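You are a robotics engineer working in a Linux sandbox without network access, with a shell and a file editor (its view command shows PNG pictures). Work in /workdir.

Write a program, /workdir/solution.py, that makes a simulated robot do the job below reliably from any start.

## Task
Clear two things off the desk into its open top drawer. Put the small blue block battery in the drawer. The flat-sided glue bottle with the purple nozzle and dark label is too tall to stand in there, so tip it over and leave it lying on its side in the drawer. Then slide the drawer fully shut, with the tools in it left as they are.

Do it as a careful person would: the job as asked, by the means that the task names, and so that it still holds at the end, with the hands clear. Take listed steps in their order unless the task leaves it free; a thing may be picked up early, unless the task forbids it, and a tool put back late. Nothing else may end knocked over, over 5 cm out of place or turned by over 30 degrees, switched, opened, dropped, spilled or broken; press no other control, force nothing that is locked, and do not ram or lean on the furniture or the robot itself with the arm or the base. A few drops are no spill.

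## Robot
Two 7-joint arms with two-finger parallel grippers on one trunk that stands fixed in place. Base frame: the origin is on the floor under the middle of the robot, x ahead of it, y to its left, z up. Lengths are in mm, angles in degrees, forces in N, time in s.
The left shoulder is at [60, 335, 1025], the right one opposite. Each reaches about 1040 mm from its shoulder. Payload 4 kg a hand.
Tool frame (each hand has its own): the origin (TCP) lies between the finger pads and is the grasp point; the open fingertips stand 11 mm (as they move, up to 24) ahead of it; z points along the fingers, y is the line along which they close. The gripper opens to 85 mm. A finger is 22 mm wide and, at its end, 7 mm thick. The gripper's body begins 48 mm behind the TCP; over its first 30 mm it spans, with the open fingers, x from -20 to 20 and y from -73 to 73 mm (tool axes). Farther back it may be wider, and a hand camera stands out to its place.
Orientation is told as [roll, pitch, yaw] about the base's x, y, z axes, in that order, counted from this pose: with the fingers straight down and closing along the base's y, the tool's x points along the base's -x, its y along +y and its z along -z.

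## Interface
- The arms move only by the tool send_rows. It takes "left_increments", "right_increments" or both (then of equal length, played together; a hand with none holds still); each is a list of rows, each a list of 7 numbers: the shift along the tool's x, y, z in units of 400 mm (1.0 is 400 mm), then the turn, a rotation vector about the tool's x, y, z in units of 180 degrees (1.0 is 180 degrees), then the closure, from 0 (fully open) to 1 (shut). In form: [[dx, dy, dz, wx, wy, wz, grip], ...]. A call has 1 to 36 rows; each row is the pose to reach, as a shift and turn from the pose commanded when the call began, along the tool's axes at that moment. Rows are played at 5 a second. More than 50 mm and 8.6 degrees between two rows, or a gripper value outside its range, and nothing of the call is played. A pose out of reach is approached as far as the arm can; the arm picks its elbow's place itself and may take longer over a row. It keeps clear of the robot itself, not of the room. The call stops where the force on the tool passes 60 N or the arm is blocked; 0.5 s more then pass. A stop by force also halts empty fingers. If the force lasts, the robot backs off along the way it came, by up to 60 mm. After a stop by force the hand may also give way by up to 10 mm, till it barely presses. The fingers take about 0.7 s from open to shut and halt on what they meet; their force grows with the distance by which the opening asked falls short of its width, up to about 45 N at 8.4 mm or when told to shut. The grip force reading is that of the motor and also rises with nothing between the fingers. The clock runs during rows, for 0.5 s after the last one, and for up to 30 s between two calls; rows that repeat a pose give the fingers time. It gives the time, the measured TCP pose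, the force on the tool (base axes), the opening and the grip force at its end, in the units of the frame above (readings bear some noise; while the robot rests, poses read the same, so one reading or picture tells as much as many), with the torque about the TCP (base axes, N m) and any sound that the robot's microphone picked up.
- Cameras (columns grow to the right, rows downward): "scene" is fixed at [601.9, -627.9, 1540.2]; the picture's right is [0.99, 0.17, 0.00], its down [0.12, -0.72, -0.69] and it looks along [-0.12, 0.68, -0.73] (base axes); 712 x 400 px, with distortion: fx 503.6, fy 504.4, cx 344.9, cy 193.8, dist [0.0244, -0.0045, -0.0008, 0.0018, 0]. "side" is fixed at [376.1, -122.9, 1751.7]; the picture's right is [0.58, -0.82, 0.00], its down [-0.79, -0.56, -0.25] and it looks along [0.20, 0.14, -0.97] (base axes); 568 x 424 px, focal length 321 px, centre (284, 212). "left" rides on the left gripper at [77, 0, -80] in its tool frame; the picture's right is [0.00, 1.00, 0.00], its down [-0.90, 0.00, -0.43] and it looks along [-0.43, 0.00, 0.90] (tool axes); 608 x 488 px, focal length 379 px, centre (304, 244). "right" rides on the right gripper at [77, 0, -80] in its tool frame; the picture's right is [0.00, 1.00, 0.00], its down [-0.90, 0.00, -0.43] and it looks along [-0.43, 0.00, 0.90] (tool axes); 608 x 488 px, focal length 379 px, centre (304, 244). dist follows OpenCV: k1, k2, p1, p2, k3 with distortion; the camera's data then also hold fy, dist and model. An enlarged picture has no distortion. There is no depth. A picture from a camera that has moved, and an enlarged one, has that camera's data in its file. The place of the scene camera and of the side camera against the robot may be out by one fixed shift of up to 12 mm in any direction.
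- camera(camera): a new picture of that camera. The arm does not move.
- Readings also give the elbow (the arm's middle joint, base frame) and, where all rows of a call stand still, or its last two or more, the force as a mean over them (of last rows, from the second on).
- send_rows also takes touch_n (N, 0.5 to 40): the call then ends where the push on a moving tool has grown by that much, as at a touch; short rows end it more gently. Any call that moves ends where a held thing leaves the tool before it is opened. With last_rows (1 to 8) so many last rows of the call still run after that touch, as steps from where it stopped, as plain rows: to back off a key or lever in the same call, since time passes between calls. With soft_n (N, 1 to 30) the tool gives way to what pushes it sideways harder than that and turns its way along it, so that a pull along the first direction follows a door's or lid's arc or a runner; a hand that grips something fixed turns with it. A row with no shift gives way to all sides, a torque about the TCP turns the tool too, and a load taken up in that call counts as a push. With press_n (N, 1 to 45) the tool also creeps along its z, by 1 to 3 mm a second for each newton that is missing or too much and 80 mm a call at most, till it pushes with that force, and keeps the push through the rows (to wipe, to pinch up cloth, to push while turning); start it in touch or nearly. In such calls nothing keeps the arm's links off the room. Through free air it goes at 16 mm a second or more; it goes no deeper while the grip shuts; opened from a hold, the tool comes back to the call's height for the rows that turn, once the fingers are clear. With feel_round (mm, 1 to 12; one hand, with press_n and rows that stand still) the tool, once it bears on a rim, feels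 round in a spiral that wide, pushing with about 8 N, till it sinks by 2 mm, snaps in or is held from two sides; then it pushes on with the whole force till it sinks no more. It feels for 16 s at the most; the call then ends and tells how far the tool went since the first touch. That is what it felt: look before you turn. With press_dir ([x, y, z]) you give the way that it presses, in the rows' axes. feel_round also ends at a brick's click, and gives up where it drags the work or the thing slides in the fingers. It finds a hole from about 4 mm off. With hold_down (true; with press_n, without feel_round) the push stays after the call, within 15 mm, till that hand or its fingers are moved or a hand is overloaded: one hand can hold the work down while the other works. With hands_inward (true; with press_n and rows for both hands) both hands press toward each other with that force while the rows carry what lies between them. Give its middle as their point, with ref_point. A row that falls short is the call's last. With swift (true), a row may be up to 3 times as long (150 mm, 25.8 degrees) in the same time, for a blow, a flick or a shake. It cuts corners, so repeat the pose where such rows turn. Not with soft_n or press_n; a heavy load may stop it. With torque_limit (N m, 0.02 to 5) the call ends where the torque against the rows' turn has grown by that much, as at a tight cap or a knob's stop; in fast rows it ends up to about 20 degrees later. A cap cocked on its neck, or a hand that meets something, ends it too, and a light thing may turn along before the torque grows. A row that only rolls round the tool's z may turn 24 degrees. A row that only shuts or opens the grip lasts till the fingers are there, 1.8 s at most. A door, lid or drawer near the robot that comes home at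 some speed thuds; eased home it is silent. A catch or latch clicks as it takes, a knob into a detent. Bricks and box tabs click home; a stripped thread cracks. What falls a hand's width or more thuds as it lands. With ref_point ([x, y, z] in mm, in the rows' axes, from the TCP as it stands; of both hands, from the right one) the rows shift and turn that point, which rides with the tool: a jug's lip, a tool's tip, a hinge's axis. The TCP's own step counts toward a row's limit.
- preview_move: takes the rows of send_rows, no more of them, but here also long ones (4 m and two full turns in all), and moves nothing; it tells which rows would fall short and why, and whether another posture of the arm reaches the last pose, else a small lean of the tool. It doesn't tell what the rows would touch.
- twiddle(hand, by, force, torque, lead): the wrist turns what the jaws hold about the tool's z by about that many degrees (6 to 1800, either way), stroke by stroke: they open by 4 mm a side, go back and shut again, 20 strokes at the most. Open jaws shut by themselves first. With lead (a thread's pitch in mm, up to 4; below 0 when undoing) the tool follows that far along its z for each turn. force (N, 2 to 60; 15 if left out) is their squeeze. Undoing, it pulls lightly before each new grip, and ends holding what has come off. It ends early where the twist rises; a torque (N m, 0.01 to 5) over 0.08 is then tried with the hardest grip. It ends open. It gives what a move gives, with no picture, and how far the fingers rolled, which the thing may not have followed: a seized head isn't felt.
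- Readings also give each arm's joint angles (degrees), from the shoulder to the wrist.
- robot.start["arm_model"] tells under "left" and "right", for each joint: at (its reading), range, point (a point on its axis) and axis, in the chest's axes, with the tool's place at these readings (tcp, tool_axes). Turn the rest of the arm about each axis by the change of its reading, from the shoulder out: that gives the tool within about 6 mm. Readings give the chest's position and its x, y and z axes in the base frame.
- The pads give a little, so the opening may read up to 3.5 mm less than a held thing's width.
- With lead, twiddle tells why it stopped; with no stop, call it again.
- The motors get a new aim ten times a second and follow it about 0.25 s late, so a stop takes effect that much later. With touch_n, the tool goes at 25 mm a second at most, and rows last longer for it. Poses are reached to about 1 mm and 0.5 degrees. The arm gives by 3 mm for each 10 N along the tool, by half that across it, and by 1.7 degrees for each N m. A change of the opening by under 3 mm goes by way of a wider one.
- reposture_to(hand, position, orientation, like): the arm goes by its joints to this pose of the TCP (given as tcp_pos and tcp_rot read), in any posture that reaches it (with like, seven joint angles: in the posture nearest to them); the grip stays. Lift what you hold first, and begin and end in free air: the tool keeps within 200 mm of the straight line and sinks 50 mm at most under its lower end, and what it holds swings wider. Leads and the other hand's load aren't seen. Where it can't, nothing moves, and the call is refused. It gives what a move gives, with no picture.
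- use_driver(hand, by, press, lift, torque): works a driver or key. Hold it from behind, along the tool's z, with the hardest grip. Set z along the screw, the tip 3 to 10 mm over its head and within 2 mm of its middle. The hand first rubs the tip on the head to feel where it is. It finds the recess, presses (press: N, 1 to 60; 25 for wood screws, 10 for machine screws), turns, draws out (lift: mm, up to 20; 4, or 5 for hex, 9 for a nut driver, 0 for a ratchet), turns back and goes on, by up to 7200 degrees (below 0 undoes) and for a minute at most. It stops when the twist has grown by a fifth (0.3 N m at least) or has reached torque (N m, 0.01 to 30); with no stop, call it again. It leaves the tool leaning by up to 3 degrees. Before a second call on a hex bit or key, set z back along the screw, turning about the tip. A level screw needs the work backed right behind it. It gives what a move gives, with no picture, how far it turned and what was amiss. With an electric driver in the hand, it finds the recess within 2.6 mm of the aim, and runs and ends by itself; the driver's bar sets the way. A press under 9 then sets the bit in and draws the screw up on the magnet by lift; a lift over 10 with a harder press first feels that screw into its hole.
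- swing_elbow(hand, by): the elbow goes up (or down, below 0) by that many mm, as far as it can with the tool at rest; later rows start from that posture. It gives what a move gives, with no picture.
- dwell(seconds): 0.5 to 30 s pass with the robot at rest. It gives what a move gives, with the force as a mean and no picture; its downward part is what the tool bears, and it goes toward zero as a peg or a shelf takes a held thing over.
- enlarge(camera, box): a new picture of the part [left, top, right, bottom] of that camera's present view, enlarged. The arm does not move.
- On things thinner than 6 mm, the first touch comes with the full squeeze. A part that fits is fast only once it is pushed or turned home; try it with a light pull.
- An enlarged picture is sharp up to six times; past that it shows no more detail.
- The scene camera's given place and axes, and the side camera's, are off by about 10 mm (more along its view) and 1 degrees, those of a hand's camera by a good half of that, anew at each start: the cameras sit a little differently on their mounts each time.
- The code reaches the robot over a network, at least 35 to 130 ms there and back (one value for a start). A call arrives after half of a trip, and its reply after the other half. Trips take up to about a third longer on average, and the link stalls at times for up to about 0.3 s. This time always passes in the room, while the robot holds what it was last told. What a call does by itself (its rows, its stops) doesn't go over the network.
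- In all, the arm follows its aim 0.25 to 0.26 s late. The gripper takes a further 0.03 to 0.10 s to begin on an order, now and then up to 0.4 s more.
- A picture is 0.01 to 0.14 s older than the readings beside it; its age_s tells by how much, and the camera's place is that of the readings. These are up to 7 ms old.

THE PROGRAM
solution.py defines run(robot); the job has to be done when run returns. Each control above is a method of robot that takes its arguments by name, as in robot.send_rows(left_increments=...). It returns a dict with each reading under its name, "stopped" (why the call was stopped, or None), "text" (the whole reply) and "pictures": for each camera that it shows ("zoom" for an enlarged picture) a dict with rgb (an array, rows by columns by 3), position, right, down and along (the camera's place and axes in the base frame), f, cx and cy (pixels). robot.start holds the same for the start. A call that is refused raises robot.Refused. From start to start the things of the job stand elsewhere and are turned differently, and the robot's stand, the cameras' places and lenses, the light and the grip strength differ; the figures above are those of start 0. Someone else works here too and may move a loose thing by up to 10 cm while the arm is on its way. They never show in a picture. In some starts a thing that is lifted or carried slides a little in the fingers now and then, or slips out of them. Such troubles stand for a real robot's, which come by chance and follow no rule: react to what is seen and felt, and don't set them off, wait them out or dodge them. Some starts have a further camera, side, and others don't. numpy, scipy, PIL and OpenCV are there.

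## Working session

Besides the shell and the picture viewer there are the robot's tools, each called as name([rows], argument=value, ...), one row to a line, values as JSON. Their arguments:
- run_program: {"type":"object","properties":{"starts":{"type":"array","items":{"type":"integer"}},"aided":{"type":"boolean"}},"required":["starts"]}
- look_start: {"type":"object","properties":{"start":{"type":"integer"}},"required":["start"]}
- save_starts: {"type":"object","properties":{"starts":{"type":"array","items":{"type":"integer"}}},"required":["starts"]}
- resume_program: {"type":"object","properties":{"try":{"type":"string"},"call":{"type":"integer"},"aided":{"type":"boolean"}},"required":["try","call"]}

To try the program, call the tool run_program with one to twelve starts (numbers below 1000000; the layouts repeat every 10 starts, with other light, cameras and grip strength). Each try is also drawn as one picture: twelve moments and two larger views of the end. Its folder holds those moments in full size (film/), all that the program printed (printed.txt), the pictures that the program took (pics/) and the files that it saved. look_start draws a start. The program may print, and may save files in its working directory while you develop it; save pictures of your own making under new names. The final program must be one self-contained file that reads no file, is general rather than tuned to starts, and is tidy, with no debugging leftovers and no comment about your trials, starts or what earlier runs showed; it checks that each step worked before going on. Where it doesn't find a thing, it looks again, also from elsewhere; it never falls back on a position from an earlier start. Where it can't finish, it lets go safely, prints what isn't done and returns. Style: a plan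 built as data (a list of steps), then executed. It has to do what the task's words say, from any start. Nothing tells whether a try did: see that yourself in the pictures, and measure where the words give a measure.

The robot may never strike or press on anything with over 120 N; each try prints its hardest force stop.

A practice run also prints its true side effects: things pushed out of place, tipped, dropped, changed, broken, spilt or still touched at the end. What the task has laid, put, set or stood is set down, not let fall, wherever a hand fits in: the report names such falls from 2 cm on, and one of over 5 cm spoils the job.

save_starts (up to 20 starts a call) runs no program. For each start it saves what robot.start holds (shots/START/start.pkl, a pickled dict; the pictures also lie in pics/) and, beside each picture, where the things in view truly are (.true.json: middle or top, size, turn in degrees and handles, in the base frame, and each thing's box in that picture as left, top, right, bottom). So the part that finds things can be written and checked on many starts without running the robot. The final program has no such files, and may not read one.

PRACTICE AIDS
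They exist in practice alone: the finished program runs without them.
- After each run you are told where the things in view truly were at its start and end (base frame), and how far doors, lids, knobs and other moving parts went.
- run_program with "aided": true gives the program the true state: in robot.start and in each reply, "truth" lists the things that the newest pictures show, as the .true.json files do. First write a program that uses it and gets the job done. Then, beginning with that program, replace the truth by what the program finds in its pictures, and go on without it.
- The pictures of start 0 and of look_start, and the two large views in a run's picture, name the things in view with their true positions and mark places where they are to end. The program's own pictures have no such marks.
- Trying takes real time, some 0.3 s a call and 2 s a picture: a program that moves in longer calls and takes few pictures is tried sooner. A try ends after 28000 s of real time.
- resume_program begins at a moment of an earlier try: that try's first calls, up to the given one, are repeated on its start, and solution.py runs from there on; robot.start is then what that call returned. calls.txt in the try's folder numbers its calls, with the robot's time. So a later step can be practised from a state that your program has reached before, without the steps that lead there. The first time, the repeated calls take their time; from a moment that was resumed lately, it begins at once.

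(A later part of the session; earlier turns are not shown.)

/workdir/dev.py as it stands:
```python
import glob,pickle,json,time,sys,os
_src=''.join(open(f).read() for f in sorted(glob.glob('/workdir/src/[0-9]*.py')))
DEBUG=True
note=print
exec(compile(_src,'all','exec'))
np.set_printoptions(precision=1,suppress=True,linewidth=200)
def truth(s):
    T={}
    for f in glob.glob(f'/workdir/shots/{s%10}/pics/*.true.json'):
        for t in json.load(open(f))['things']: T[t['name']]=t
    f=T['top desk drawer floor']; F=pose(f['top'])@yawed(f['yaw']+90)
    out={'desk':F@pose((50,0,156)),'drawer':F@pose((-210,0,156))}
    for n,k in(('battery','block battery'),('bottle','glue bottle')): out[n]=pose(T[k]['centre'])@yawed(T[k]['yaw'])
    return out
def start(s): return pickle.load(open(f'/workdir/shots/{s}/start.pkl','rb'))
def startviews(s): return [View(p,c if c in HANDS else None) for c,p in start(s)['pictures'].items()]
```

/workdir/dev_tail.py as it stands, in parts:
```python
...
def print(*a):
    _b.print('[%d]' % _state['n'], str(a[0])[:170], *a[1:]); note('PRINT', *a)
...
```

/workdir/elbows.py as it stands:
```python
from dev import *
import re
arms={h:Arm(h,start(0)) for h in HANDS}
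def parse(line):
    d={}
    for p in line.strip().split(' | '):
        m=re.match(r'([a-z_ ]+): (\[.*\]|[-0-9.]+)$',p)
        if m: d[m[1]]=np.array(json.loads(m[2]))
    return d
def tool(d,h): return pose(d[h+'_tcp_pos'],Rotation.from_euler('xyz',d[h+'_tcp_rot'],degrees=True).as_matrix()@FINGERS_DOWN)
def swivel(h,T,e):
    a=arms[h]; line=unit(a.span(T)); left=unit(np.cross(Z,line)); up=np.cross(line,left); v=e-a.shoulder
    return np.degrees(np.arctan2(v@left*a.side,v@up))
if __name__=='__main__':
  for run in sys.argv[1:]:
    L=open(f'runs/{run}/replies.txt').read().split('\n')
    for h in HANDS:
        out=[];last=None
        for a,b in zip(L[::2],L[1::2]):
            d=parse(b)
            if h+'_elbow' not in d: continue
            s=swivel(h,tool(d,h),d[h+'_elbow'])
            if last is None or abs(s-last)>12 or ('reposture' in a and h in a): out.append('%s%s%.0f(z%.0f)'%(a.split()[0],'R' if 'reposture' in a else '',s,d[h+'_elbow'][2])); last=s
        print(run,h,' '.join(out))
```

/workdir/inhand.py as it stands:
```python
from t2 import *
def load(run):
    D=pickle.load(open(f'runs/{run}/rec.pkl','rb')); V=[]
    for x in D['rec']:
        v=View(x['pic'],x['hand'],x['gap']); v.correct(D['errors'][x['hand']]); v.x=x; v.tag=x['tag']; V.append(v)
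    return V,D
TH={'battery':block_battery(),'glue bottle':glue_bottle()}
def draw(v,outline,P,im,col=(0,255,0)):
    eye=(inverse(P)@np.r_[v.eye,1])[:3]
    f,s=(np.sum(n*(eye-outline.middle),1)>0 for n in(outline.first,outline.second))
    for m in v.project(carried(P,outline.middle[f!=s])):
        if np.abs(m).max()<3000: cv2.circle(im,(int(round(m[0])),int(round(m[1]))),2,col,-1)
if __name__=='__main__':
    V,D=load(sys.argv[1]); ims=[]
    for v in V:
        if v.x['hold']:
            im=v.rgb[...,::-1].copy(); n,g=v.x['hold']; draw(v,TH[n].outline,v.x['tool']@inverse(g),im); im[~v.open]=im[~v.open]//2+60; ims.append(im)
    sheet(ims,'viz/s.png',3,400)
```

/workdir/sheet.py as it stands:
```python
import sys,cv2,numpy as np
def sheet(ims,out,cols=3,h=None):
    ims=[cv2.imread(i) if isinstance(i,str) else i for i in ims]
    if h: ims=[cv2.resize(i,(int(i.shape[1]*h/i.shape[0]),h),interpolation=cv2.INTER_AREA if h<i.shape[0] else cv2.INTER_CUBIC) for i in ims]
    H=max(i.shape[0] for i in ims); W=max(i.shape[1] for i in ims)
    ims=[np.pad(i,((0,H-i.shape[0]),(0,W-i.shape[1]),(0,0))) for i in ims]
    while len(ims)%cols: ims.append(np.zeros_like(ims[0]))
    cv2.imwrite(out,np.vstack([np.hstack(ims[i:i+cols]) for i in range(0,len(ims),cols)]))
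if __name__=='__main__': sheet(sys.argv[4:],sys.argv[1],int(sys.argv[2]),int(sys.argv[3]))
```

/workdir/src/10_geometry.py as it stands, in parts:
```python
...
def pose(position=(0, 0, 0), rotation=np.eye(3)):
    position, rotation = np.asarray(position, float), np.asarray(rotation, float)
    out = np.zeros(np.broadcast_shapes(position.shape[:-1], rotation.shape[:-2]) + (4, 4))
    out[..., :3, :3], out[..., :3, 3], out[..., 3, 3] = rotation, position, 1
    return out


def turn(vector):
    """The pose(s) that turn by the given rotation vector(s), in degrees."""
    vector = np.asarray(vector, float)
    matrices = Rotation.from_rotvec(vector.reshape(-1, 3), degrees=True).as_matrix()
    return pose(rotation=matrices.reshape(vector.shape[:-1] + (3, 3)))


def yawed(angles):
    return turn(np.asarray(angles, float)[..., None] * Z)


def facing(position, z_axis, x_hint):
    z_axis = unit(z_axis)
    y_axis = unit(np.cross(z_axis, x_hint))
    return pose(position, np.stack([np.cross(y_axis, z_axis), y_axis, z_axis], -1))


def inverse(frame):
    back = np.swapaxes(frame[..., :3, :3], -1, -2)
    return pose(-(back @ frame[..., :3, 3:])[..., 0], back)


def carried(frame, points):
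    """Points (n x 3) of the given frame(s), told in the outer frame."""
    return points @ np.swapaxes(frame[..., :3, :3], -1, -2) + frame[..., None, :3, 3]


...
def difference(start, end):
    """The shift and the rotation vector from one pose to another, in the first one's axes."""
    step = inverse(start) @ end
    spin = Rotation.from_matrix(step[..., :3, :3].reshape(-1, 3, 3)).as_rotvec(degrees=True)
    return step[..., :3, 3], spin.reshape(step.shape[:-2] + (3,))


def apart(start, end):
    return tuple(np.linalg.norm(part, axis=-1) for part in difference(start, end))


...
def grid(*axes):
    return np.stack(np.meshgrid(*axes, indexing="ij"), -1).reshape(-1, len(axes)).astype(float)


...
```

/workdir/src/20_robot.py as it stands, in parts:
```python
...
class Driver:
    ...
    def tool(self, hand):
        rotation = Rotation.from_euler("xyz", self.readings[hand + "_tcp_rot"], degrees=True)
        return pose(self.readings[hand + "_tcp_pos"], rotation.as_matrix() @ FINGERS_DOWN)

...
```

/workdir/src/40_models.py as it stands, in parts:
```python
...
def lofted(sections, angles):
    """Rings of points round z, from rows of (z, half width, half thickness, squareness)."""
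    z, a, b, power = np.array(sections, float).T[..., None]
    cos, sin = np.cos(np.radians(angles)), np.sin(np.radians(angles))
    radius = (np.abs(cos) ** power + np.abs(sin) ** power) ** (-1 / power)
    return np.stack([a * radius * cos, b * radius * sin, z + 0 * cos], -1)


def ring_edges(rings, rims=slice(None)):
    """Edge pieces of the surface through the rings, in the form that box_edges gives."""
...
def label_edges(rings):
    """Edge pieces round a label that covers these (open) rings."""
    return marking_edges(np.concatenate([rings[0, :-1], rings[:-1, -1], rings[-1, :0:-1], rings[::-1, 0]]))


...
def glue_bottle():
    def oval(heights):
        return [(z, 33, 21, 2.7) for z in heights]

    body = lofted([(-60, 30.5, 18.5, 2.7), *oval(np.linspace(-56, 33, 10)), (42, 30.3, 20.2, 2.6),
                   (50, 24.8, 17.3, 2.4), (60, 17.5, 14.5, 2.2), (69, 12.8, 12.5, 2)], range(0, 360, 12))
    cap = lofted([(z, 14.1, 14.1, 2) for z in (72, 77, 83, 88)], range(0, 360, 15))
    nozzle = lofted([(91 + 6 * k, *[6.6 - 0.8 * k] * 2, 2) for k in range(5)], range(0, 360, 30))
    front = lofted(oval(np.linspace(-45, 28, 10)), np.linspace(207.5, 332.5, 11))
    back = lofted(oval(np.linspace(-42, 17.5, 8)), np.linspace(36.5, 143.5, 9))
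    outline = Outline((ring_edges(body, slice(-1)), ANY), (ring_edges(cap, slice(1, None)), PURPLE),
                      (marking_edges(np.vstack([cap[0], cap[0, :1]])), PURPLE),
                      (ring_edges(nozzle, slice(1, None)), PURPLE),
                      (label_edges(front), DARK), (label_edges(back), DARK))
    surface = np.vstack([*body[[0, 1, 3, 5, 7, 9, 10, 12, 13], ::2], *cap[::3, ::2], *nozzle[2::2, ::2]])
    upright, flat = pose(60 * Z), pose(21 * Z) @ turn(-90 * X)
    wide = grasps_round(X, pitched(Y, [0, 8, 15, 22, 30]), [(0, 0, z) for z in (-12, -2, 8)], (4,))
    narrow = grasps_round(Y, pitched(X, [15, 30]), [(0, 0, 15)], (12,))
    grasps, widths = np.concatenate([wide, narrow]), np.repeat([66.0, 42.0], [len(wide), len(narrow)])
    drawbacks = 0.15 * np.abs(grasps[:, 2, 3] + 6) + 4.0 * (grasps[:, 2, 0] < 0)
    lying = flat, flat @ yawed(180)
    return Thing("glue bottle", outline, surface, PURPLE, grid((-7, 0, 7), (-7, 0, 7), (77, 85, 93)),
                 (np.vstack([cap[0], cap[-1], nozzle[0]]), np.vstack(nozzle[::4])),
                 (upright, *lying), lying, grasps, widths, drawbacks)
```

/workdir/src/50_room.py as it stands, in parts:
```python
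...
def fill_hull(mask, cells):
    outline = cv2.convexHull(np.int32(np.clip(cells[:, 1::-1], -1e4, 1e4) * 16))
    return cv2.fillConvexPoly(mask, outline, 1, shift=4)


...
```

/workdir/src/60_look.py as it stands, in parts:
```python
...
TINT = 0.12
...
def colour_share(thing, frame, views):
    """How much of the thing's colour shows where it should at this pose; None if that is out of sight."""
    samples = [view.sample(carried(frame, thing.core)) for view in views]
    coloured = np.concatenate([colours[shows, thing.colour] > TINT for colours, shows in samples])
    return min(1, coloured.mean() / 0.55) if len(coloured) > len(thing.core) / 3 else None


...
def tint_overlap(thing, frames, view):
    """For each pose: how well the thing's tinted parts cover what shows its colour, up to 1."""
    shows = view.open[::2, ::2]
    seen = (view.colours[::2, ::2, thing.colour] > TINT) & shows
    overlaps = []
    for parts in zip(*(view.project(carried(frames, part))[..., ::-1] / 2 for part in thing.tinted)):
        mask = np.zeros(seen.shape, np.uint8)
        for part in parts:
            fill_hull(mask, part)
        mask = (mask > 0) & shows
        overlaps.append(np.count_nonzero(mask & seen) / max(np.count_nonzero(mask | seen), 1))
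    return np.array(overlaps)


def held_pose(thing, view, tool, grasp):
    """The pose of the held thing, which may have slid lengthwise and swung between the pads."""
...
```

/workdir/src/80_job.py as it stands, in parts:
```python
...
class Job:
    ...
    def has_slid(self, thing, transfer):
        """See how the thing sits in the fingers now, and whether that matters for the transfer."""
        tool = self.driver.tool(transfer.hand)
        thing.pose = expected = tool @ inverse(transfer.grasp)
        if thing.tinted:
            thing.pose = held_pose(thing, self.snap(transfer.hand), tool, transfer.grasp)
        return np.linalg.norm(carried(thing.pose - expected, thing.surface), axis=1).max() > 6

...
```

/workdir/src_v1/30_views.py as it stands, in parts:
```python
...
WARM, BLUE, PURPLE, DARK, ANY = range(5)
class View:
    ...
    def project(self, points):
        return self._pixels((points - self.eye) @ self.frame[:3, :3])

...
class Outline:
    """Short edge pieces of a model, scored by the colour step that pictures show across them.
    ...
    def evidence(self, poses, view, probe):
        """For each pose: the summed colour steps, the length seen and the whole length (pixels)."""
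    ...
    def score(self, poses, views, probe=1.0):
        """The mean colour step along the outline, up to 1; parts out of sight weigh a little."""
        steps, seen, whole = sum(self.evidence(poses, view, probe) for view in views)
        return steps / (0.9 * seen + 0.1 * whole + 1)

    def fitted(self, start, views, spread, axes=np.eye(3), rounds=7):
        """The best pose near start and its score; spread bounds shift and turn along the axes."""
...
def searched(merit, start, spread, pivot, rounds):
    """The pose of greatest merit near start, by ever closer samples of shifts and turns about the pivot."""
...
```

View /workdir/runs/008_start7/film.png

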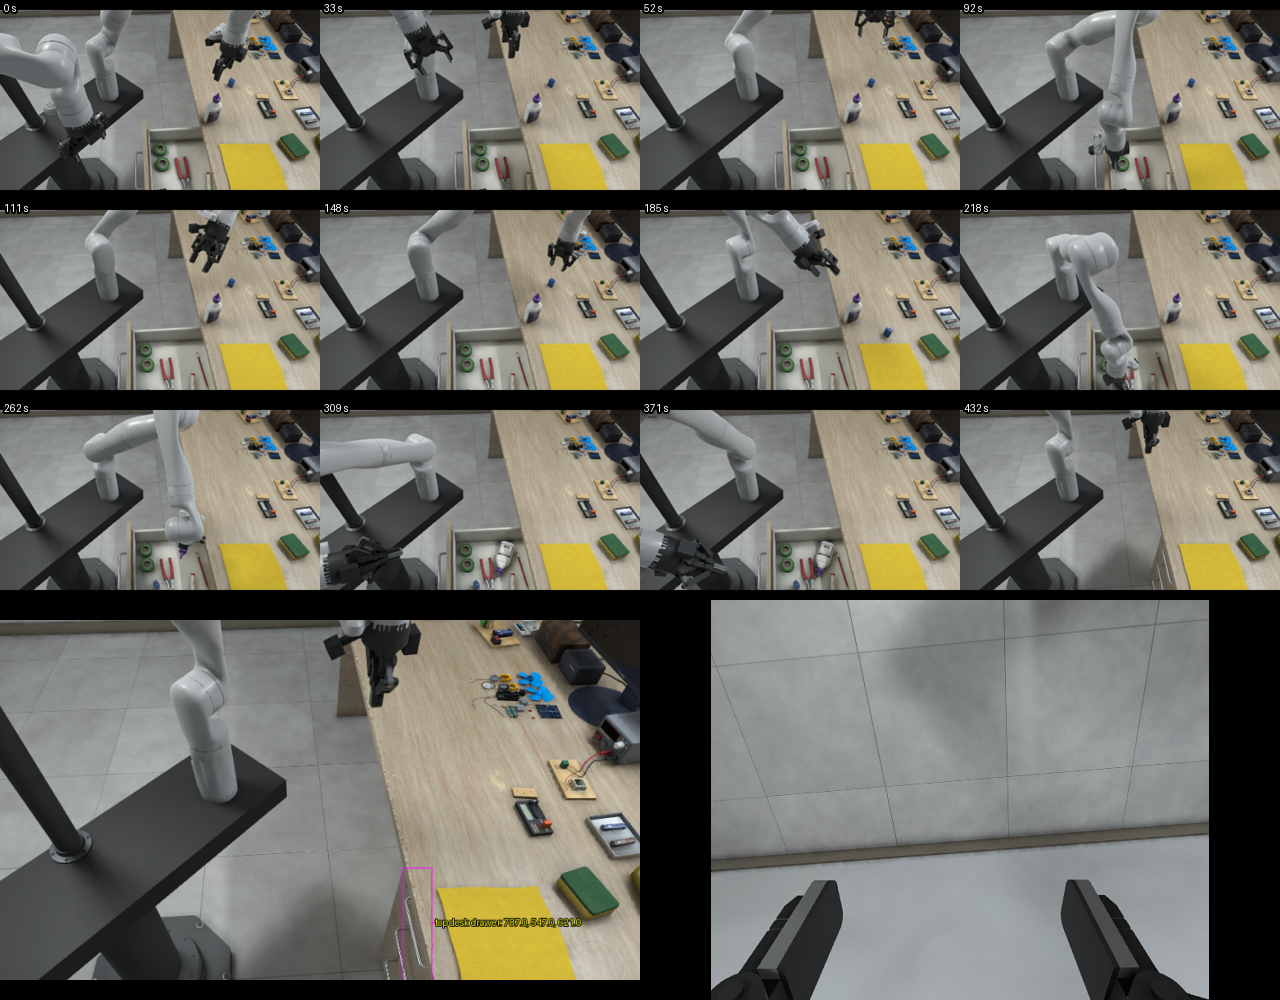

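```bash
cd /workdir && python - <<'EOF'
from inhand import *
ims=[]
for run in ('008_start5','008_start6','008_start7','008_start9'):
    V,D=load(run)
    for v in V:
        if v.x['hold'] and v.x['hold'][0]!='battery':
            n,g=v.x['hold']; P=held_pose(TH[n],v,v.x['tool'],g)
            im=v.rgb[...,::-1].copy(); draw(v,TH[n].outline,P,im); cv2.putText(im,run[-1]+' %d'%v.x.get('n',0),(5,30),0,1,(0,0,255),2); ims.append(im)
print(len(ims)); sheet(ims,'viz/s.png',6,210)
EOF
python elbows.py 008_start4 008_start5 008_start6 008_start7 008_start8 008_start9; cat runs/008*/log.txt | grep confirm | awk '{ if ($3=="glue") print $3,$6,$8,$10,$12,$13,$14,$15; else print $3,$5,$7,$9,$11,$12,$13,$14}' | cut -c1-50 | sort | awk '$2>=0.25' | paste - - - | column -t -s$'\t'
```

```text
17
008_start4 left [1]36(z1390) [3]18(z1433) [21]38(z1386) [24]24(z1361) [30]42(z1312) [36]14(z1438) [76]57(z1172) [88]32(z1406) [92]R26(z1370) [105]62(z1162) [119]85(z1239) [122]42(z1352) [133]R50(z1380)
008_start4 right [1]18(z1416) [8]80(z1281) [12]R1(z1407) [18]-37(z1408) [19]R26(z1422) [38]42(z1369) [53]R1(z1411) [139]22(z1091) [146]8(z1416)
008_start5 left [2]9(z1442) [59]R49(z1354) [71]69(z1123) [79]37(z1408) [90]R1(z1425) [111]22(z1298) [115]51(z1308) [119]R51(z1241) [124]64(z1011) [135]27(z1206) [155]R-1(z1401) [160]14(z1406) [170]40(z1401)
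008_start5 right [2]28(z1388) [11]12(z1345) [33]29(z1405) [56]3(z1443) [172]-43(z1370) [183]12(z1438)
008_start6 left [2]1(z1441) [21]-22(z1339) [33]-1(z1442) [64]R49(z1358) [92]73(z1214) [95]53(z1187) [117]75(z1256) [121]R50(z1383)
008_start6 right [2]17(z1417) [7]110(z1187) [11]R2(z1403) [36]R48(z1358) [52]31(z1340) [55]69(z1247) [125]126(z1008) [127]87(z868) [136]61(z1354)
008_start7 left [1]-20(z1390) [3]-37(z1410) [4]R26(z1426) [18]39(z1390) [24]21(z1416) [30]38(z1349) [47]54(z1320) [50]31(z1328) [56]2(z1326) [104]75(z1223) [109]63(z1145) [115]25(z1277) [129]-50(z1357) [133]R-16(z1302) [137]-40(z864) [141]R-17(z1301) [145]R-16(z1301) [147]R-16(z1299) [149]R-16(z1300) [153]R1(z1376) [160]-16(z1111) [163]-0(z1374) [168]-15(z1068) [176]-3(z1443)
008_start7 right [1]1(z1408) [10]-19(z1371) [16]-7(z1443)
008_start8 left [1]27(z1382) [3]6(z1444) [23]-15(z1362) [29]0(z1364) [60]R0(z1415) [72]-52(z1167) [84]-29(z1396) [87]-56(z1370) [88]R26(z1427) [127]R25(z1412) [140]R49(z1386)
008_start8 right [1]26(z1374) [9]11(z1410) [34]32(z1378) [54]14(z1412) [91]R46(z1236) [96]70(z985) [104]114(z1000) [112]78(z1251) [118]54(z1350) [119]R27(z1384) [124]7(z1440) [144]-41(z1357) [146]-87(z877) [153]-50(z1320) [156]R27(z1422)
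008_start9 left [1]19(z1388) [3]2(z1443) [26]-15(z1332) [32]2(z1322) [84]R46(z1272) [97]97(z1048) [108]84(z1225) [114]37(z1324) [117]59(z1317) [128]R51(z1379)
008_start9 right [1]31(z1385) [15]12(z1438) [44]29(z1395) [53]16(z1362) [70]4(z1254) [78]-52(z1367) [81]42(z1400) [133]R23(z1426) [135]R21(z1428) [137]R47(z1376) [140]64(z1286) [142]44(z1002) [145]32(z1038) [149]17(z1415) [151]4(z1440)bash: column: command not found
```

View /workdir/viz/s.png

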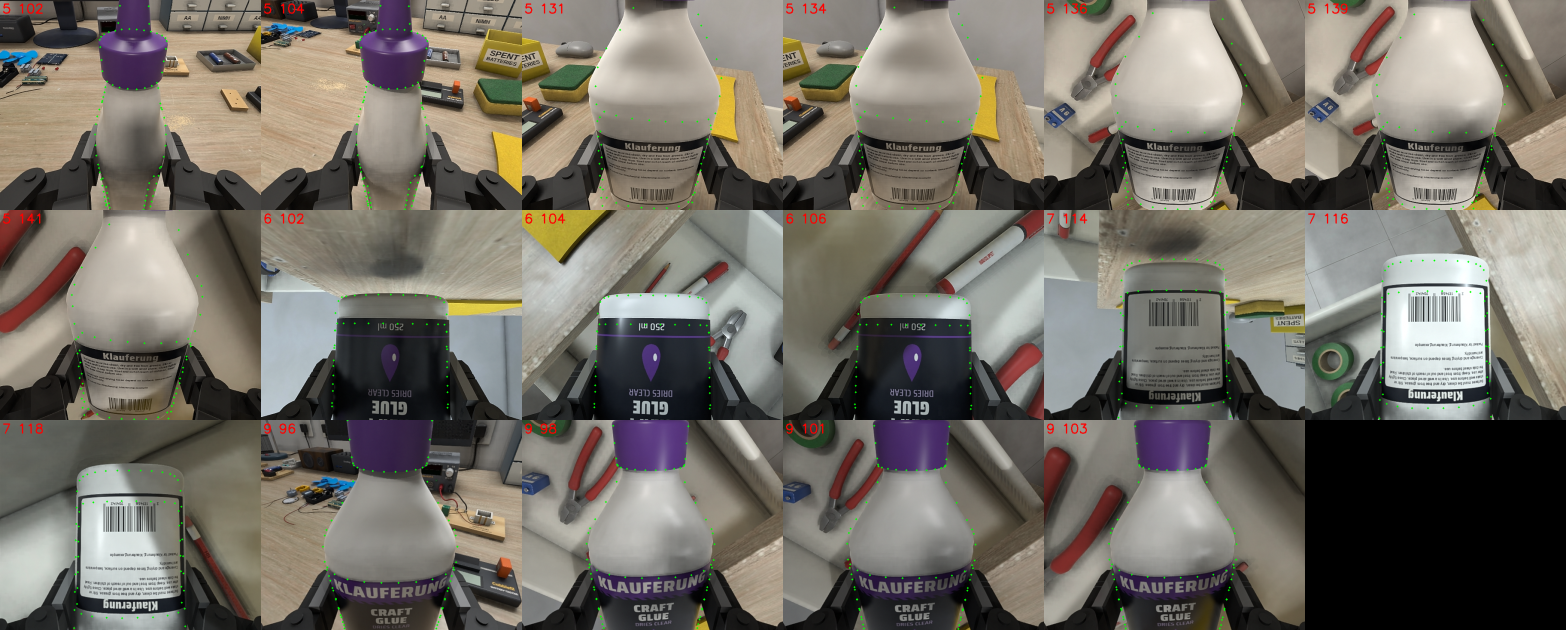

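```bash
cd /workdir && cat > t12.py <<'EOF'
from inhand import *
def oval(heights): return [(z, 33, 21, 2.7) for z in heights]
def make(q):
    body = lofted([(q['z0'], q['a0'], q['a0']-12, 2.7), *oval(np.linspace(-56, 33, 10)), (42, 30.3, 20.2, 2.6),
                   (50, 24.8, 17.3, 2.4), (60, 17.5, 14.5, 2.2), (69, 12.8, 12.5, 2)], range(0, 360, 12))
    front = lofted(oval(np.linspace(q['f0'], q['f1'], 10)), np.linspace(270-q['fa'], 270+q['fa'], 11))
    back = lofted(oval(np.linspace(q['b0'], q['b1'], 8)), np.linspace(90-q['ba'], 90+q['ba'], 9))
    return Outline((ring_edges(body,slice(-1)), ANY),(label_edges(front), DARK), (label_edges(back), DARK))
Q=dict(z0=-60,a0=30.5,f0=-45,f1=28,b0=-42,b1=17.5,fa=62.5,ba=53.5)
if __name__=='__main__':
    near=[]
    for run in ['006_start0','007_start1','007_start2','007_start3']+['008_start%d'%k for k in range(4,10)]:
        V,D=load(run)
        for a0,a,v in zip(V,V[1:],V[2:]):
            if v.x['hold'] and v.x['hold'][0]!='battery' and not a.x['hold']:
                P=v.x['tool']@inverse(v.x['hold'][1]); near.append((P,v))
                P=a.x['poses'][1]; P=TH['glue bottle'].outline.fitted(P,[a0,a],(1.5,1.5,0,0,0,2))[0]; near+=[(P,a),(P,a0)]
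    print(len(near))
    def sc(q):
        o=make(q); return np.mean([o.score(P[None],[v],0.8)[0] for P,v in near])
    print(sc(Q))
    for it in range(2):
        for k in Q:
            ds=np.arange(-6,6.1,1); r=[sc({**Q,k:Q[k]+d}) for d in ds]; Q[k]+=ds[np.argmax(r)]
            if it: print(k,Q[k],np.round(1000*(np.array(r)-max(r))))
    print(sc(Q))
EOF
python t12.py; cat runs/008*/log.txt | grep confirm | sed 's/glue //; s/confirm//; s/sight//; s/colour//;s/  */ /g; s/\(\.[0-9][0-9]\)[0-9]*/\1/g' | cut -d' ' -f2- | sort | awk '$3>=0.25' | paste - - - 
```

```text
42
0.5853674667906346
z0 -58.0 [-13.  -8.  -6.  -2.  -3.  -2.   0.  -2.  -2. -13. -20. -45. -60.]
a0 30.5 [  -2.   -2.   -2.   -1.   -1.   -1.    0.   -1.   -5.  -22.  -60.  -93. -103.]
f0 -47.0 [-27. -23. -20. -17. -13.  -2.   0.  -7.  -7. -14. -16. -15. -16.]
f1 28.0 [-22. -26. -30. -28. -19.  -6.   0.  -5. -10. -14. -18. -21. -22.]
b0 -42.0 [-36. -30. -26. -23. -21.  -5.   0. -37. -57. -50. -36. -29. -25.]
b1 16.5 [-101.  -74.  -61.  -72.  -78.  -49.    0.   -3.  -23.  -37.  -45.  -51.  -54.]
fa 62.5 [-26. -22. -15.  -7.  -3.  -1.   0.  -3.  -7. -13. -15. -16. -17.]
ba 53.5 [-122. -104.  -59.  -19.   -5.   -0.    0.   -1.   -9.  -21.  -35.  -48.  -58.]
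0.5981118156597919
battery seen 1.00 True fit 0.58 1 [0.3 2.2]	battery seen 1.00 True fit 0.69 1 [0.6 0.4]	battery seen 1.00 True fit 0.69 1 [1.4 2.7]
battery seen 1.00 True fit 0.70 1 [0.6 2.9]	battery seen 1.00 True fit 0.73 1 [1.2 0.9]	battery seen 1.00 True fit 0.74 1 [0.4 2.9]
battery seen 1.00 True fit 0.75 1 [1.2 0.3]	battery seen 1.00 True fit 0.78 1 [0.2 2.8]	battery seen 1.00 True fit 0.79 1 [0.8 0.4]
battery seen 1.00 True fit 0.79 1 [0.8 2.2]	battery seen 1.00 True fit 0.79 1 [1.2 2.6]	battery seen 1.00 True fit 0.79 1 [2.2 1.2]
battery seen 1.00 True fit 0.80 1 [1.1 0.6]	battery seen 1.00 True fit 0.80 1 [1.7 1. ]	battery seen 1.00 True fit 0.81 1 [1.1 0.7]
battery seen 1.00 True fit 0.81 1 [1.3 2.6]	battery seen 1.00 True fit 0.84 1 [1. 4.]	battery seen 1.00 True fit 0.84 1 [1.4 3.1]
battery seen 1.00 True fit 0.86 1 [1. 3.9]	battery seen 1.00 True fit 0.86 1 [1.1 0.4]	battery seen 1.00 True fit 0.88 1 [0.8 2.5]
bottle seen 0.35 True fit 0.69 1 [1.7 0.8]	bottle seen 0.36 True fit 0.76 None [2.8 0. ]	bottle seen 0.38 True fit 0.75 1 [2.6 0.2]
bottle seen 0.39 True fit 0.68 None [1.3 1.6]	bottle seen 0.46 True fit 0.73 None [2.2 1.3]	bottle seen 0.49 True fit 0.72 None [1.4 0.3]
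bottle seen 0.56 True fit 0.69 None [1.4 0.1]	bottle seen 0.75 True fit 0.71 None [1.2 2.6]	bottle seen 0.79 True fit 0.72 1 [0.7 0.3]
bottle seen 0.84 True fit 0.72 None [0.8 0.5]	bottle seen 0.85 True fit 0.72 None [2.1 1. ]	bottle seen 0.85 True fit 0.81 1 [1. 2.4]
bottle seen 0.86 True fit 0.76 1 [2.9 0.1]	bottle seen 0.87 True fit 0.73 0.90 [0.1 1.7]	bottle seen 0.88 True fit 0.84 1 [0.7 0.6]
bottle seen 0.91 True fit 0.68 1 [1.4 0.3]	bottle seen 0.92 True fit 0.80 1 [1.9 2. ]	bottle seen 0.92 True fit 0.83 1 [0.9 3.3]
bottle seen 0.94 True fit 0.63 1 [2.1 1.2]	bottle seen 0.95 True fit 0.70 1 [0.5 2.3]	bottle seen 0.95 True fit 0.81 1 [2.2 1.9]
bottle seen 0.97 True fit 0.72 1 [1. 0.7]	bottle seen 0.99 True fit 0.71 1 [0.8 0.9]	bottle seen 1.00 True fit 0.52 1 [0.7 0. ]
bottle seen 1.00 True fit 0.60 1 [0.5 0.3]	bottle seen 1.00 True fit 0.61 1 [0.9 2.3]	bottle seen 1.00 True fit 0.62 1 [1.2 0.8]
bottle seen 1.00 True fit 0.71 1 [1.5 4. ]	bottle seen 1.00 True fit 0.76 1 [0.5 1.2]	bottle seen 1.00 True fit 0.77 1 [0.2 1.5]
bottle seen 1.00 True fit 0.80 1 [1.6 0.2]		
```

```bash
cd /workdir && sed -i 's/body = lofted(\[(-60, 30.5, 18.5, 2.7), \*oval(np.linspace(-56, 33, 10))/body = lofted([(-59.5, 30.5, 18.5, 2.7), *oval(np.linspace(-56, 33, 10))/; s/oval(np.linspace(-45, 28, 10))/oval(np.linspace(-47, 28, 10))/; s/oval(np.linspace(-42, 17.5, 8))/oval(np.linspace(-42.3, 17, 8))/' src/40_models.py && cat > t13.py <<'EOF'
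from inhand import *
def tint_overlap(thing, frames, view):
    shows = view.open[::2, ::2]
    seen = (view.colours[::2, ::2, thing.colour] > TINT) & shows
    overlaps = []
    for parts in zip(*(view.project(carried(frames, part))[..., ::-1] / 2 for part in thing.tinted)):
        mask = np.zeros(seen.shape, np.uint8)
        for part in parts:
            fill_hull(mask, part)
        mask = (mask > 0) & shows
        overlaps.append(np.count_nonzero(mask & seen) / (np.count_nonzero(mask | seen) + 0.03 * seen.size))
    return np.array(overlaps)
def held_pose(thing, view, tool, grasp):
    expected = tool @ inverse(grasp)
    pads = facing(tool[:3, 3], expected[:3, 2], np.cross(tool[:3, 1], expected[:3, 2]))
    def merit(frames, _=None):
        shift, spin = apart(tool, frames @ grasp)
        return tint_overlap(thing, frames, view) + thing.outline.score(frames, [view], 1.5) - 0.003 * shift - 0.008 * spin
    sink, slide, skew, pitch = grid(range(-12, 13, 4), range(-30, 31, 3), (-6, 0, 6), (-10, -5, 0, 5, 10)).T[..., None]
    guesses = pads @ turn(skew * X + pitch * Y) @ pose(sink * X + slide * Z) @ inverse(pads) @ expected
    fits = np.array([searched(merit, guess, (2, 0, 2, 2, 2, 0), pads, 7) for guess in (expected, *guesses[np.argsort(-merit(guesses))[:2]])])
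    m=merit(fits); P=fits[m.argmax()]
    print(np.round(np.r_[difference(np.eye(4),inverse(pads)@P@inverse(expected)@pads)],1)[[0,2,3,4]],'move %.1f'%np.linalg.norm(carried(P-expected,thing.surface),axis=1).max(),np.round(100*m),'nom %.0f'%(100*merit(expected[None])[0]),end=' ')
    return P
ims=[]
for run in sys.argv[2:]:
    V,D=load(run); g0=None
    for a,v in zip(V,V[1:]):
        if v.x['hold'] and v.x['hold'][0][0]=='g':
            n,g=v.x['hold']; T=v.x['tool']; t=time.time()
            if not a.x['hold']: g0=g; print()
            P=held_pose(TH[n],v,T,g0); t=time.time()-t
            print(run[-1],v.x.get('n'),'%.1fs'%t)
            im=v.rgb[...,::-1].copy(); draw(v,TH[n].outline,P,im); ims.append(im)
sheet(ims,sys.argv[1],7,180)
EOF
(python t13.py viz/a.png 006_start0 007_start1 007_start2 007_start3 008_start4 > o1.txt 2>&1 & python t13.py viz/b.png 008_start5 008_start6 008_start7 008_start8 008_start9 > o2.txt 2>&1; wait); cat o1.txt o2.txt; python sheet.py viz/s.png 1 0 viz/a.png viz/b.png
```

```text
[-2.2  0.9  0.6  0.3] move 3.0 [129. 129. 129.] nom 107 0 None 1.9s
[-2.7  0.5  0.4  0.2] move 3.2 [125. 125. 125.] nom 103 0 None 1.8s

[-5.6 -0.  -0.9  3.3] move 9.1 [121. 121. 121.] nom 102 0 None 1.9s
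[-11.7 -24.1   5.9  -2.6] move 31.9 [ 67.  92. 106.] nom 52 0 None 1.9s
[-12.1 -24.7   6.   -2.3] move 32.3 [ 67. 101.  92.] nom 55 0 None 1.9s

[-1.2 -2.4  0.7  1.1] move 3.8 [142. 142. 138.] nom 111 1 72 1.9s
[-1.5 -2.7  0.6  1. ] move 4.1 [140. 137. 140.] nom 109 1 74 1.8s

[-0.8 -1.7  0.7 -1. ] move 3.7 [139. 139. 138.] nom 120 1 133 2.0s
[-2.5 -1.5 -0.2  0.7] move 3.7 [125. 117. 124.] nom 106 1 135 1.9s
[-2.  -1.5 -0.2  0.5] move 3.0 [123. 120. 123.] nom 108 1 137 1.7s

[ 4.9  2.2 -0.4 -5.9] move 13.9 [142. 142. 145.] nom 137 2 68 1.7s
[ 0.5  1.4 -0.  -1.1] move 2.8 [140. 140. 139.] nom 137 2 70 1.6s

[-1.  -0.2 -0.1 -0.5] move 2.1 [142. 142. 141.] nom 132 2 125 1.6s
[ 0.7  0.4 -0.1 -2.2] move 3.7 [121. 121. 123.] nom 113 2 127 1.4s
[-0.8  1.1 -0.2  0.2] move 1.6 [119. 119. 119.] nom 110 2 129 1.4s

[-4.  -0.8  0.5  2.9] move 7.8 [125. 117. 126.] nom 95 3 107 1.3s
[ 7.7 -6.1 -0.5 -4.6] move 15.6 [120. 123. 124.] nom 85 3 109 1.1s
[-1.4 -7.3 -0.6 -0. ] move 7.8 [118. 115. 115.] nom 99 3 111 1.6s

[-1.9 -2.2  0.2  0.3] move 3.2 [122. 122. 122.] nom 90 4 104 1.4s
[-2.3 -1.8  0.1  0.2] move 3.2 [113. 113. 113.] nom 87 4 106 1.9s
[-2.3 -1.5  0.2  0.1] move 2.9 [108. 108.  99.] nom 82 4 108 1.6s

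[-2.3 -1.  -0.2  0.7] move 3.5 [127. 127. 126.] nom 122 5 102 1.9s
[-1.8 -1.  -0.2  0.4] move 2.6 [131. 131. 131.] nom 125 5 104 1.9s

[-1.5  0.4 -0.4 -2.4] move 6.8 [62. 61. 60.] nom 39 5 131 1.9s
[-0.8  0.5 -1.  -3. ] move 7.6 [60. 59. 60.] nom 39 5 134 1.8s
[-1.1  0.2  0.6 -1.7] move 4.9 [67. 50. 65.] nom 41 5 136 1.8s
[-0.5  1.7  0.5 -1.3] move 3.9 [64. 64. 58.] nom 34 5 139 1.6s
[-1.4  0.4  0.3 -2. ] move 5.9 [64. 63. 63.] nom 36 5 141 1.8s

[ 0.4 -1.4  0.9 -0.2] move 2.4 [74. 74. 74.] nom 69 6 102 1.9s
[ 0.6 -1.2  0.  -0. ] move 1.4 [73. 73. 73.] nom 65 6 104 1.9s
[ 3.6 -1.9  1.5  0.6] move 6.2 [70. 71. 70.] nom 60 6 106 2.0s

[ 1.  -0.3  0.3 -0.9] move 2.2 [80. 80. 79.] nom 74 7 114 1.5s
[-4.7 -3.2  0.8 -0.1] move 5.9 [72. 73. 71.] nom 19 7 116 1.8s
[-5.2 -3.   0.6  0.2] move 6.5 [73. 74. 71.] nom 17 7 118 1.5s

[-0.7  0.1 -0.5 -0.2] move 1.6 [108. 108. 108.] nom 105 8 103 1.6s
[0.2 0.2 0.1 0.6] move 1.6 [104. 104. 104.] nom 102 8 105 1.6s
[-0.2 -0.5  0.5  0.5] move 1.5 [88. 88. 88.] nom 85 8 107 1.7s

[-2.3  0.7 -0.1  0.7] move 3.2 [131. 131. 131.] nom 117 9 96 1.6s
[-4.8 -1.  -0.4 -0.3] move 5.5 [119. 119. 119.] nom 81 9 98 1.4s
[-4.4 -1.1 -0.6 -1.1] move 6.9 [121. 121. 121.] nom 85 9 101 1.3s
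[-4.3 -1.8 -0.3 -1.6] move 7.9 [122. 122. 121.] nom 85 9 103 1.9s
```

View /workdir/viz/s.png

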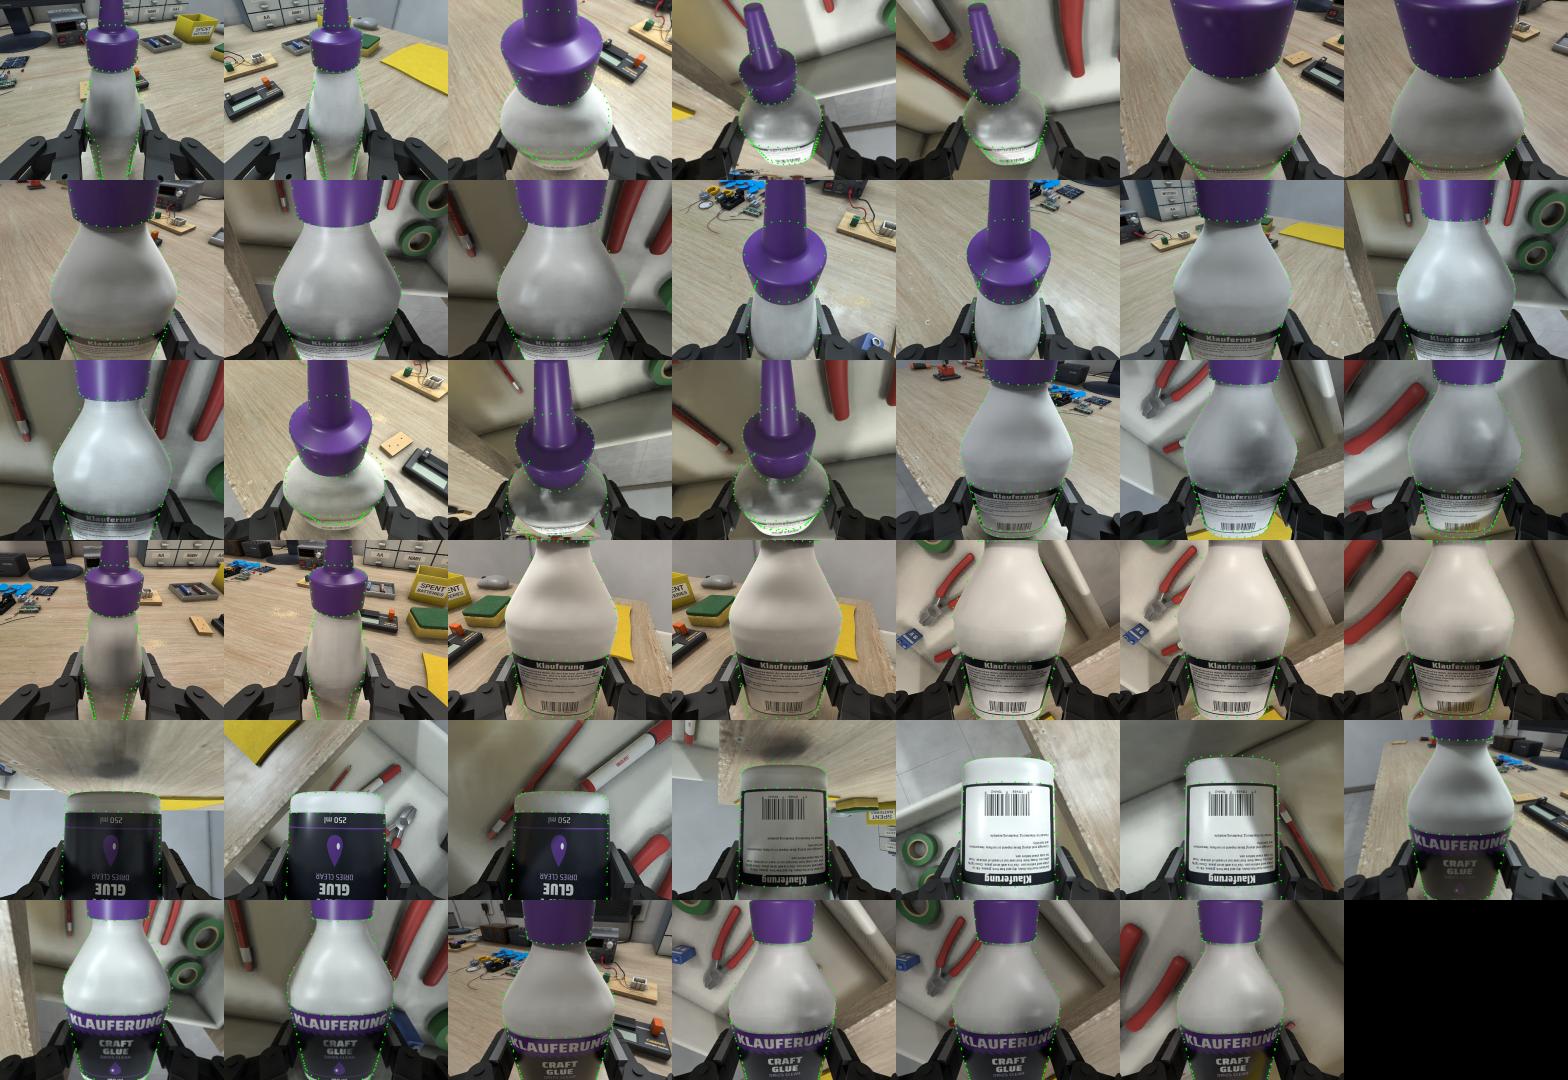

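```bash
cd /workdir && python - <<'EOF'
p='src/60_look.py'; s=open(p).read()
s=s.replace("overlaps.append(np.count_nonzero(mask & seen) / max(np.count_nonzero(mask | seen), 1))","overlaps.append(np.count_nonzero(mask & seen) / (np.count_nonzero(mask | seen) + 0.03 * seen.size))")
s=s[:s.index('def held_pose')]+'''def held_pose(thing, view, tool, grasp):
    """The pose of the held thing, which may have slid and swung between the pads."""
    def merit(frames, _spread=None):
        shift, spin = apart(tool, frames @ grasp)
        likeness = tint_overlap(thing, frames, view) + thing.outline.score(frames, [view], 1.5)
        return likeness - 0.003 * shift - 0.016 * spin

    expected = tool @ inverse(grasp)
    pads = facing(tool[:3, 3], expected[:3, 2], np.cross(tool[:3, 1], expected[:3, 2]))
    across, along, skew, pitch = grid(range(-16, 17, 4), range(-30, 31, 3), (-6, 0, 6),
                                      (-14, -7, 0, 7, 14)).T[..., None]
    guesses = pads @ turn(skew * X + pitch * Y) @ pose(across * X + along * Z) @ inverse(pads) @ expected
    fits = np.array([searched(merit, guess, (2, 0, 2, 2, 2, 0), pads, 7)
                     for guess in (expected, *guesses[np.argsort(-merit(guesses))[:2]])])
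    return fits[merit(fits).argmax()]
'''
open(p,'w').write(s)
p='src/80_job.py'; s=open(p).read()
s=s.replace("return np.linalg.norm(carried(thing.pose - expected, thing.surface), axis=1).max() > 6","return np.greater(apart(expected, thing.pose), (6, 5)).any()")
open(p,'w').write(s)
EOF
cat > t14.py <<'EOF'
from inhand import *
rng=np.random.default_rng(1); res={0:[],1:[]}
for run in sys.argv[1:]:
    V,D=load(run)
    for v in V:
        if v.tag!='take': continue
        for k,th in enumerate(TH.values()):
            P=v.x['poses'][k]
            if P[2,3]<750 and k==0: continue
            for r in (12,16,22,30,45,70,100):
                a=rng.uniform(0,6.3); Q=pose((r*np.cos(a),r*np.sin(a),0))@P@yawed(rng.uniform(-15,15))
                _, seen, whole = th.outline.evidence(Q[None], v, 1.5)[:, 0]
                if seen<0.3*whole: continue
                found, fit = th.outline.fitted(Q, [v], (3, 3, 0, 0, 0, 4)); c=colour_share(th,found,[v])
                res[k].append((r,seen/whole,fit*(1 if c is None else c),apart(Q,found)[0],apart(P,found)[0],c is None))
for k in res:
    R=np.array(res[k]); R=R[(R[:,3]<8)&(R[:,4]>5)]; print(k,len(res[k]),len(R),[(t,int((R[:,2]>t).sum())) for t in (.25,.3,.35,.4,.45,.5)]); print(np.round(R[np.argsort(-R[:,2])[:6]]*[1,100,100,1,1,1]))
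EOF
python t14.py 008_start4 008_start5 008_start6 008_start7 008_start8 008_start9
```

```text
0 144 106 [(0.25, 12), (0.3, 7), (0.35, 7), (0.4, 5), (0.45, 2), (0.5, 0)]
[[ 12. 100.  48.   7.   9.   0.]
 [ 16. 100.  45.   6.  10.   0.]
 [ 16. 100.  44.   7.  10.   0.]
 [ 12. 100.  43.   5.   8.   0.]
 [ 16. 100.  41.   7.   9.   0.]
 [ 12. 100.  39.   5.   8.   0.]]
1 204 96 [(0.25, 27), (0.3, 16), (0.35, 12), (0.4, 7), (0.45, 5), (0.5, 4)]
[[ 12.  98.  63.   7.   7.   0.]
 [ 12.  81.  62.   6.   6.   1.]
 [ 16.  92.  62.   4.  12.   0.]
 [ 16.  87.  60.   7.   9.   0.]
 [ 16. 100.  45.   8.   9.   0.]
 [ 12.  40.  45.   1.  12.   1.]]
```

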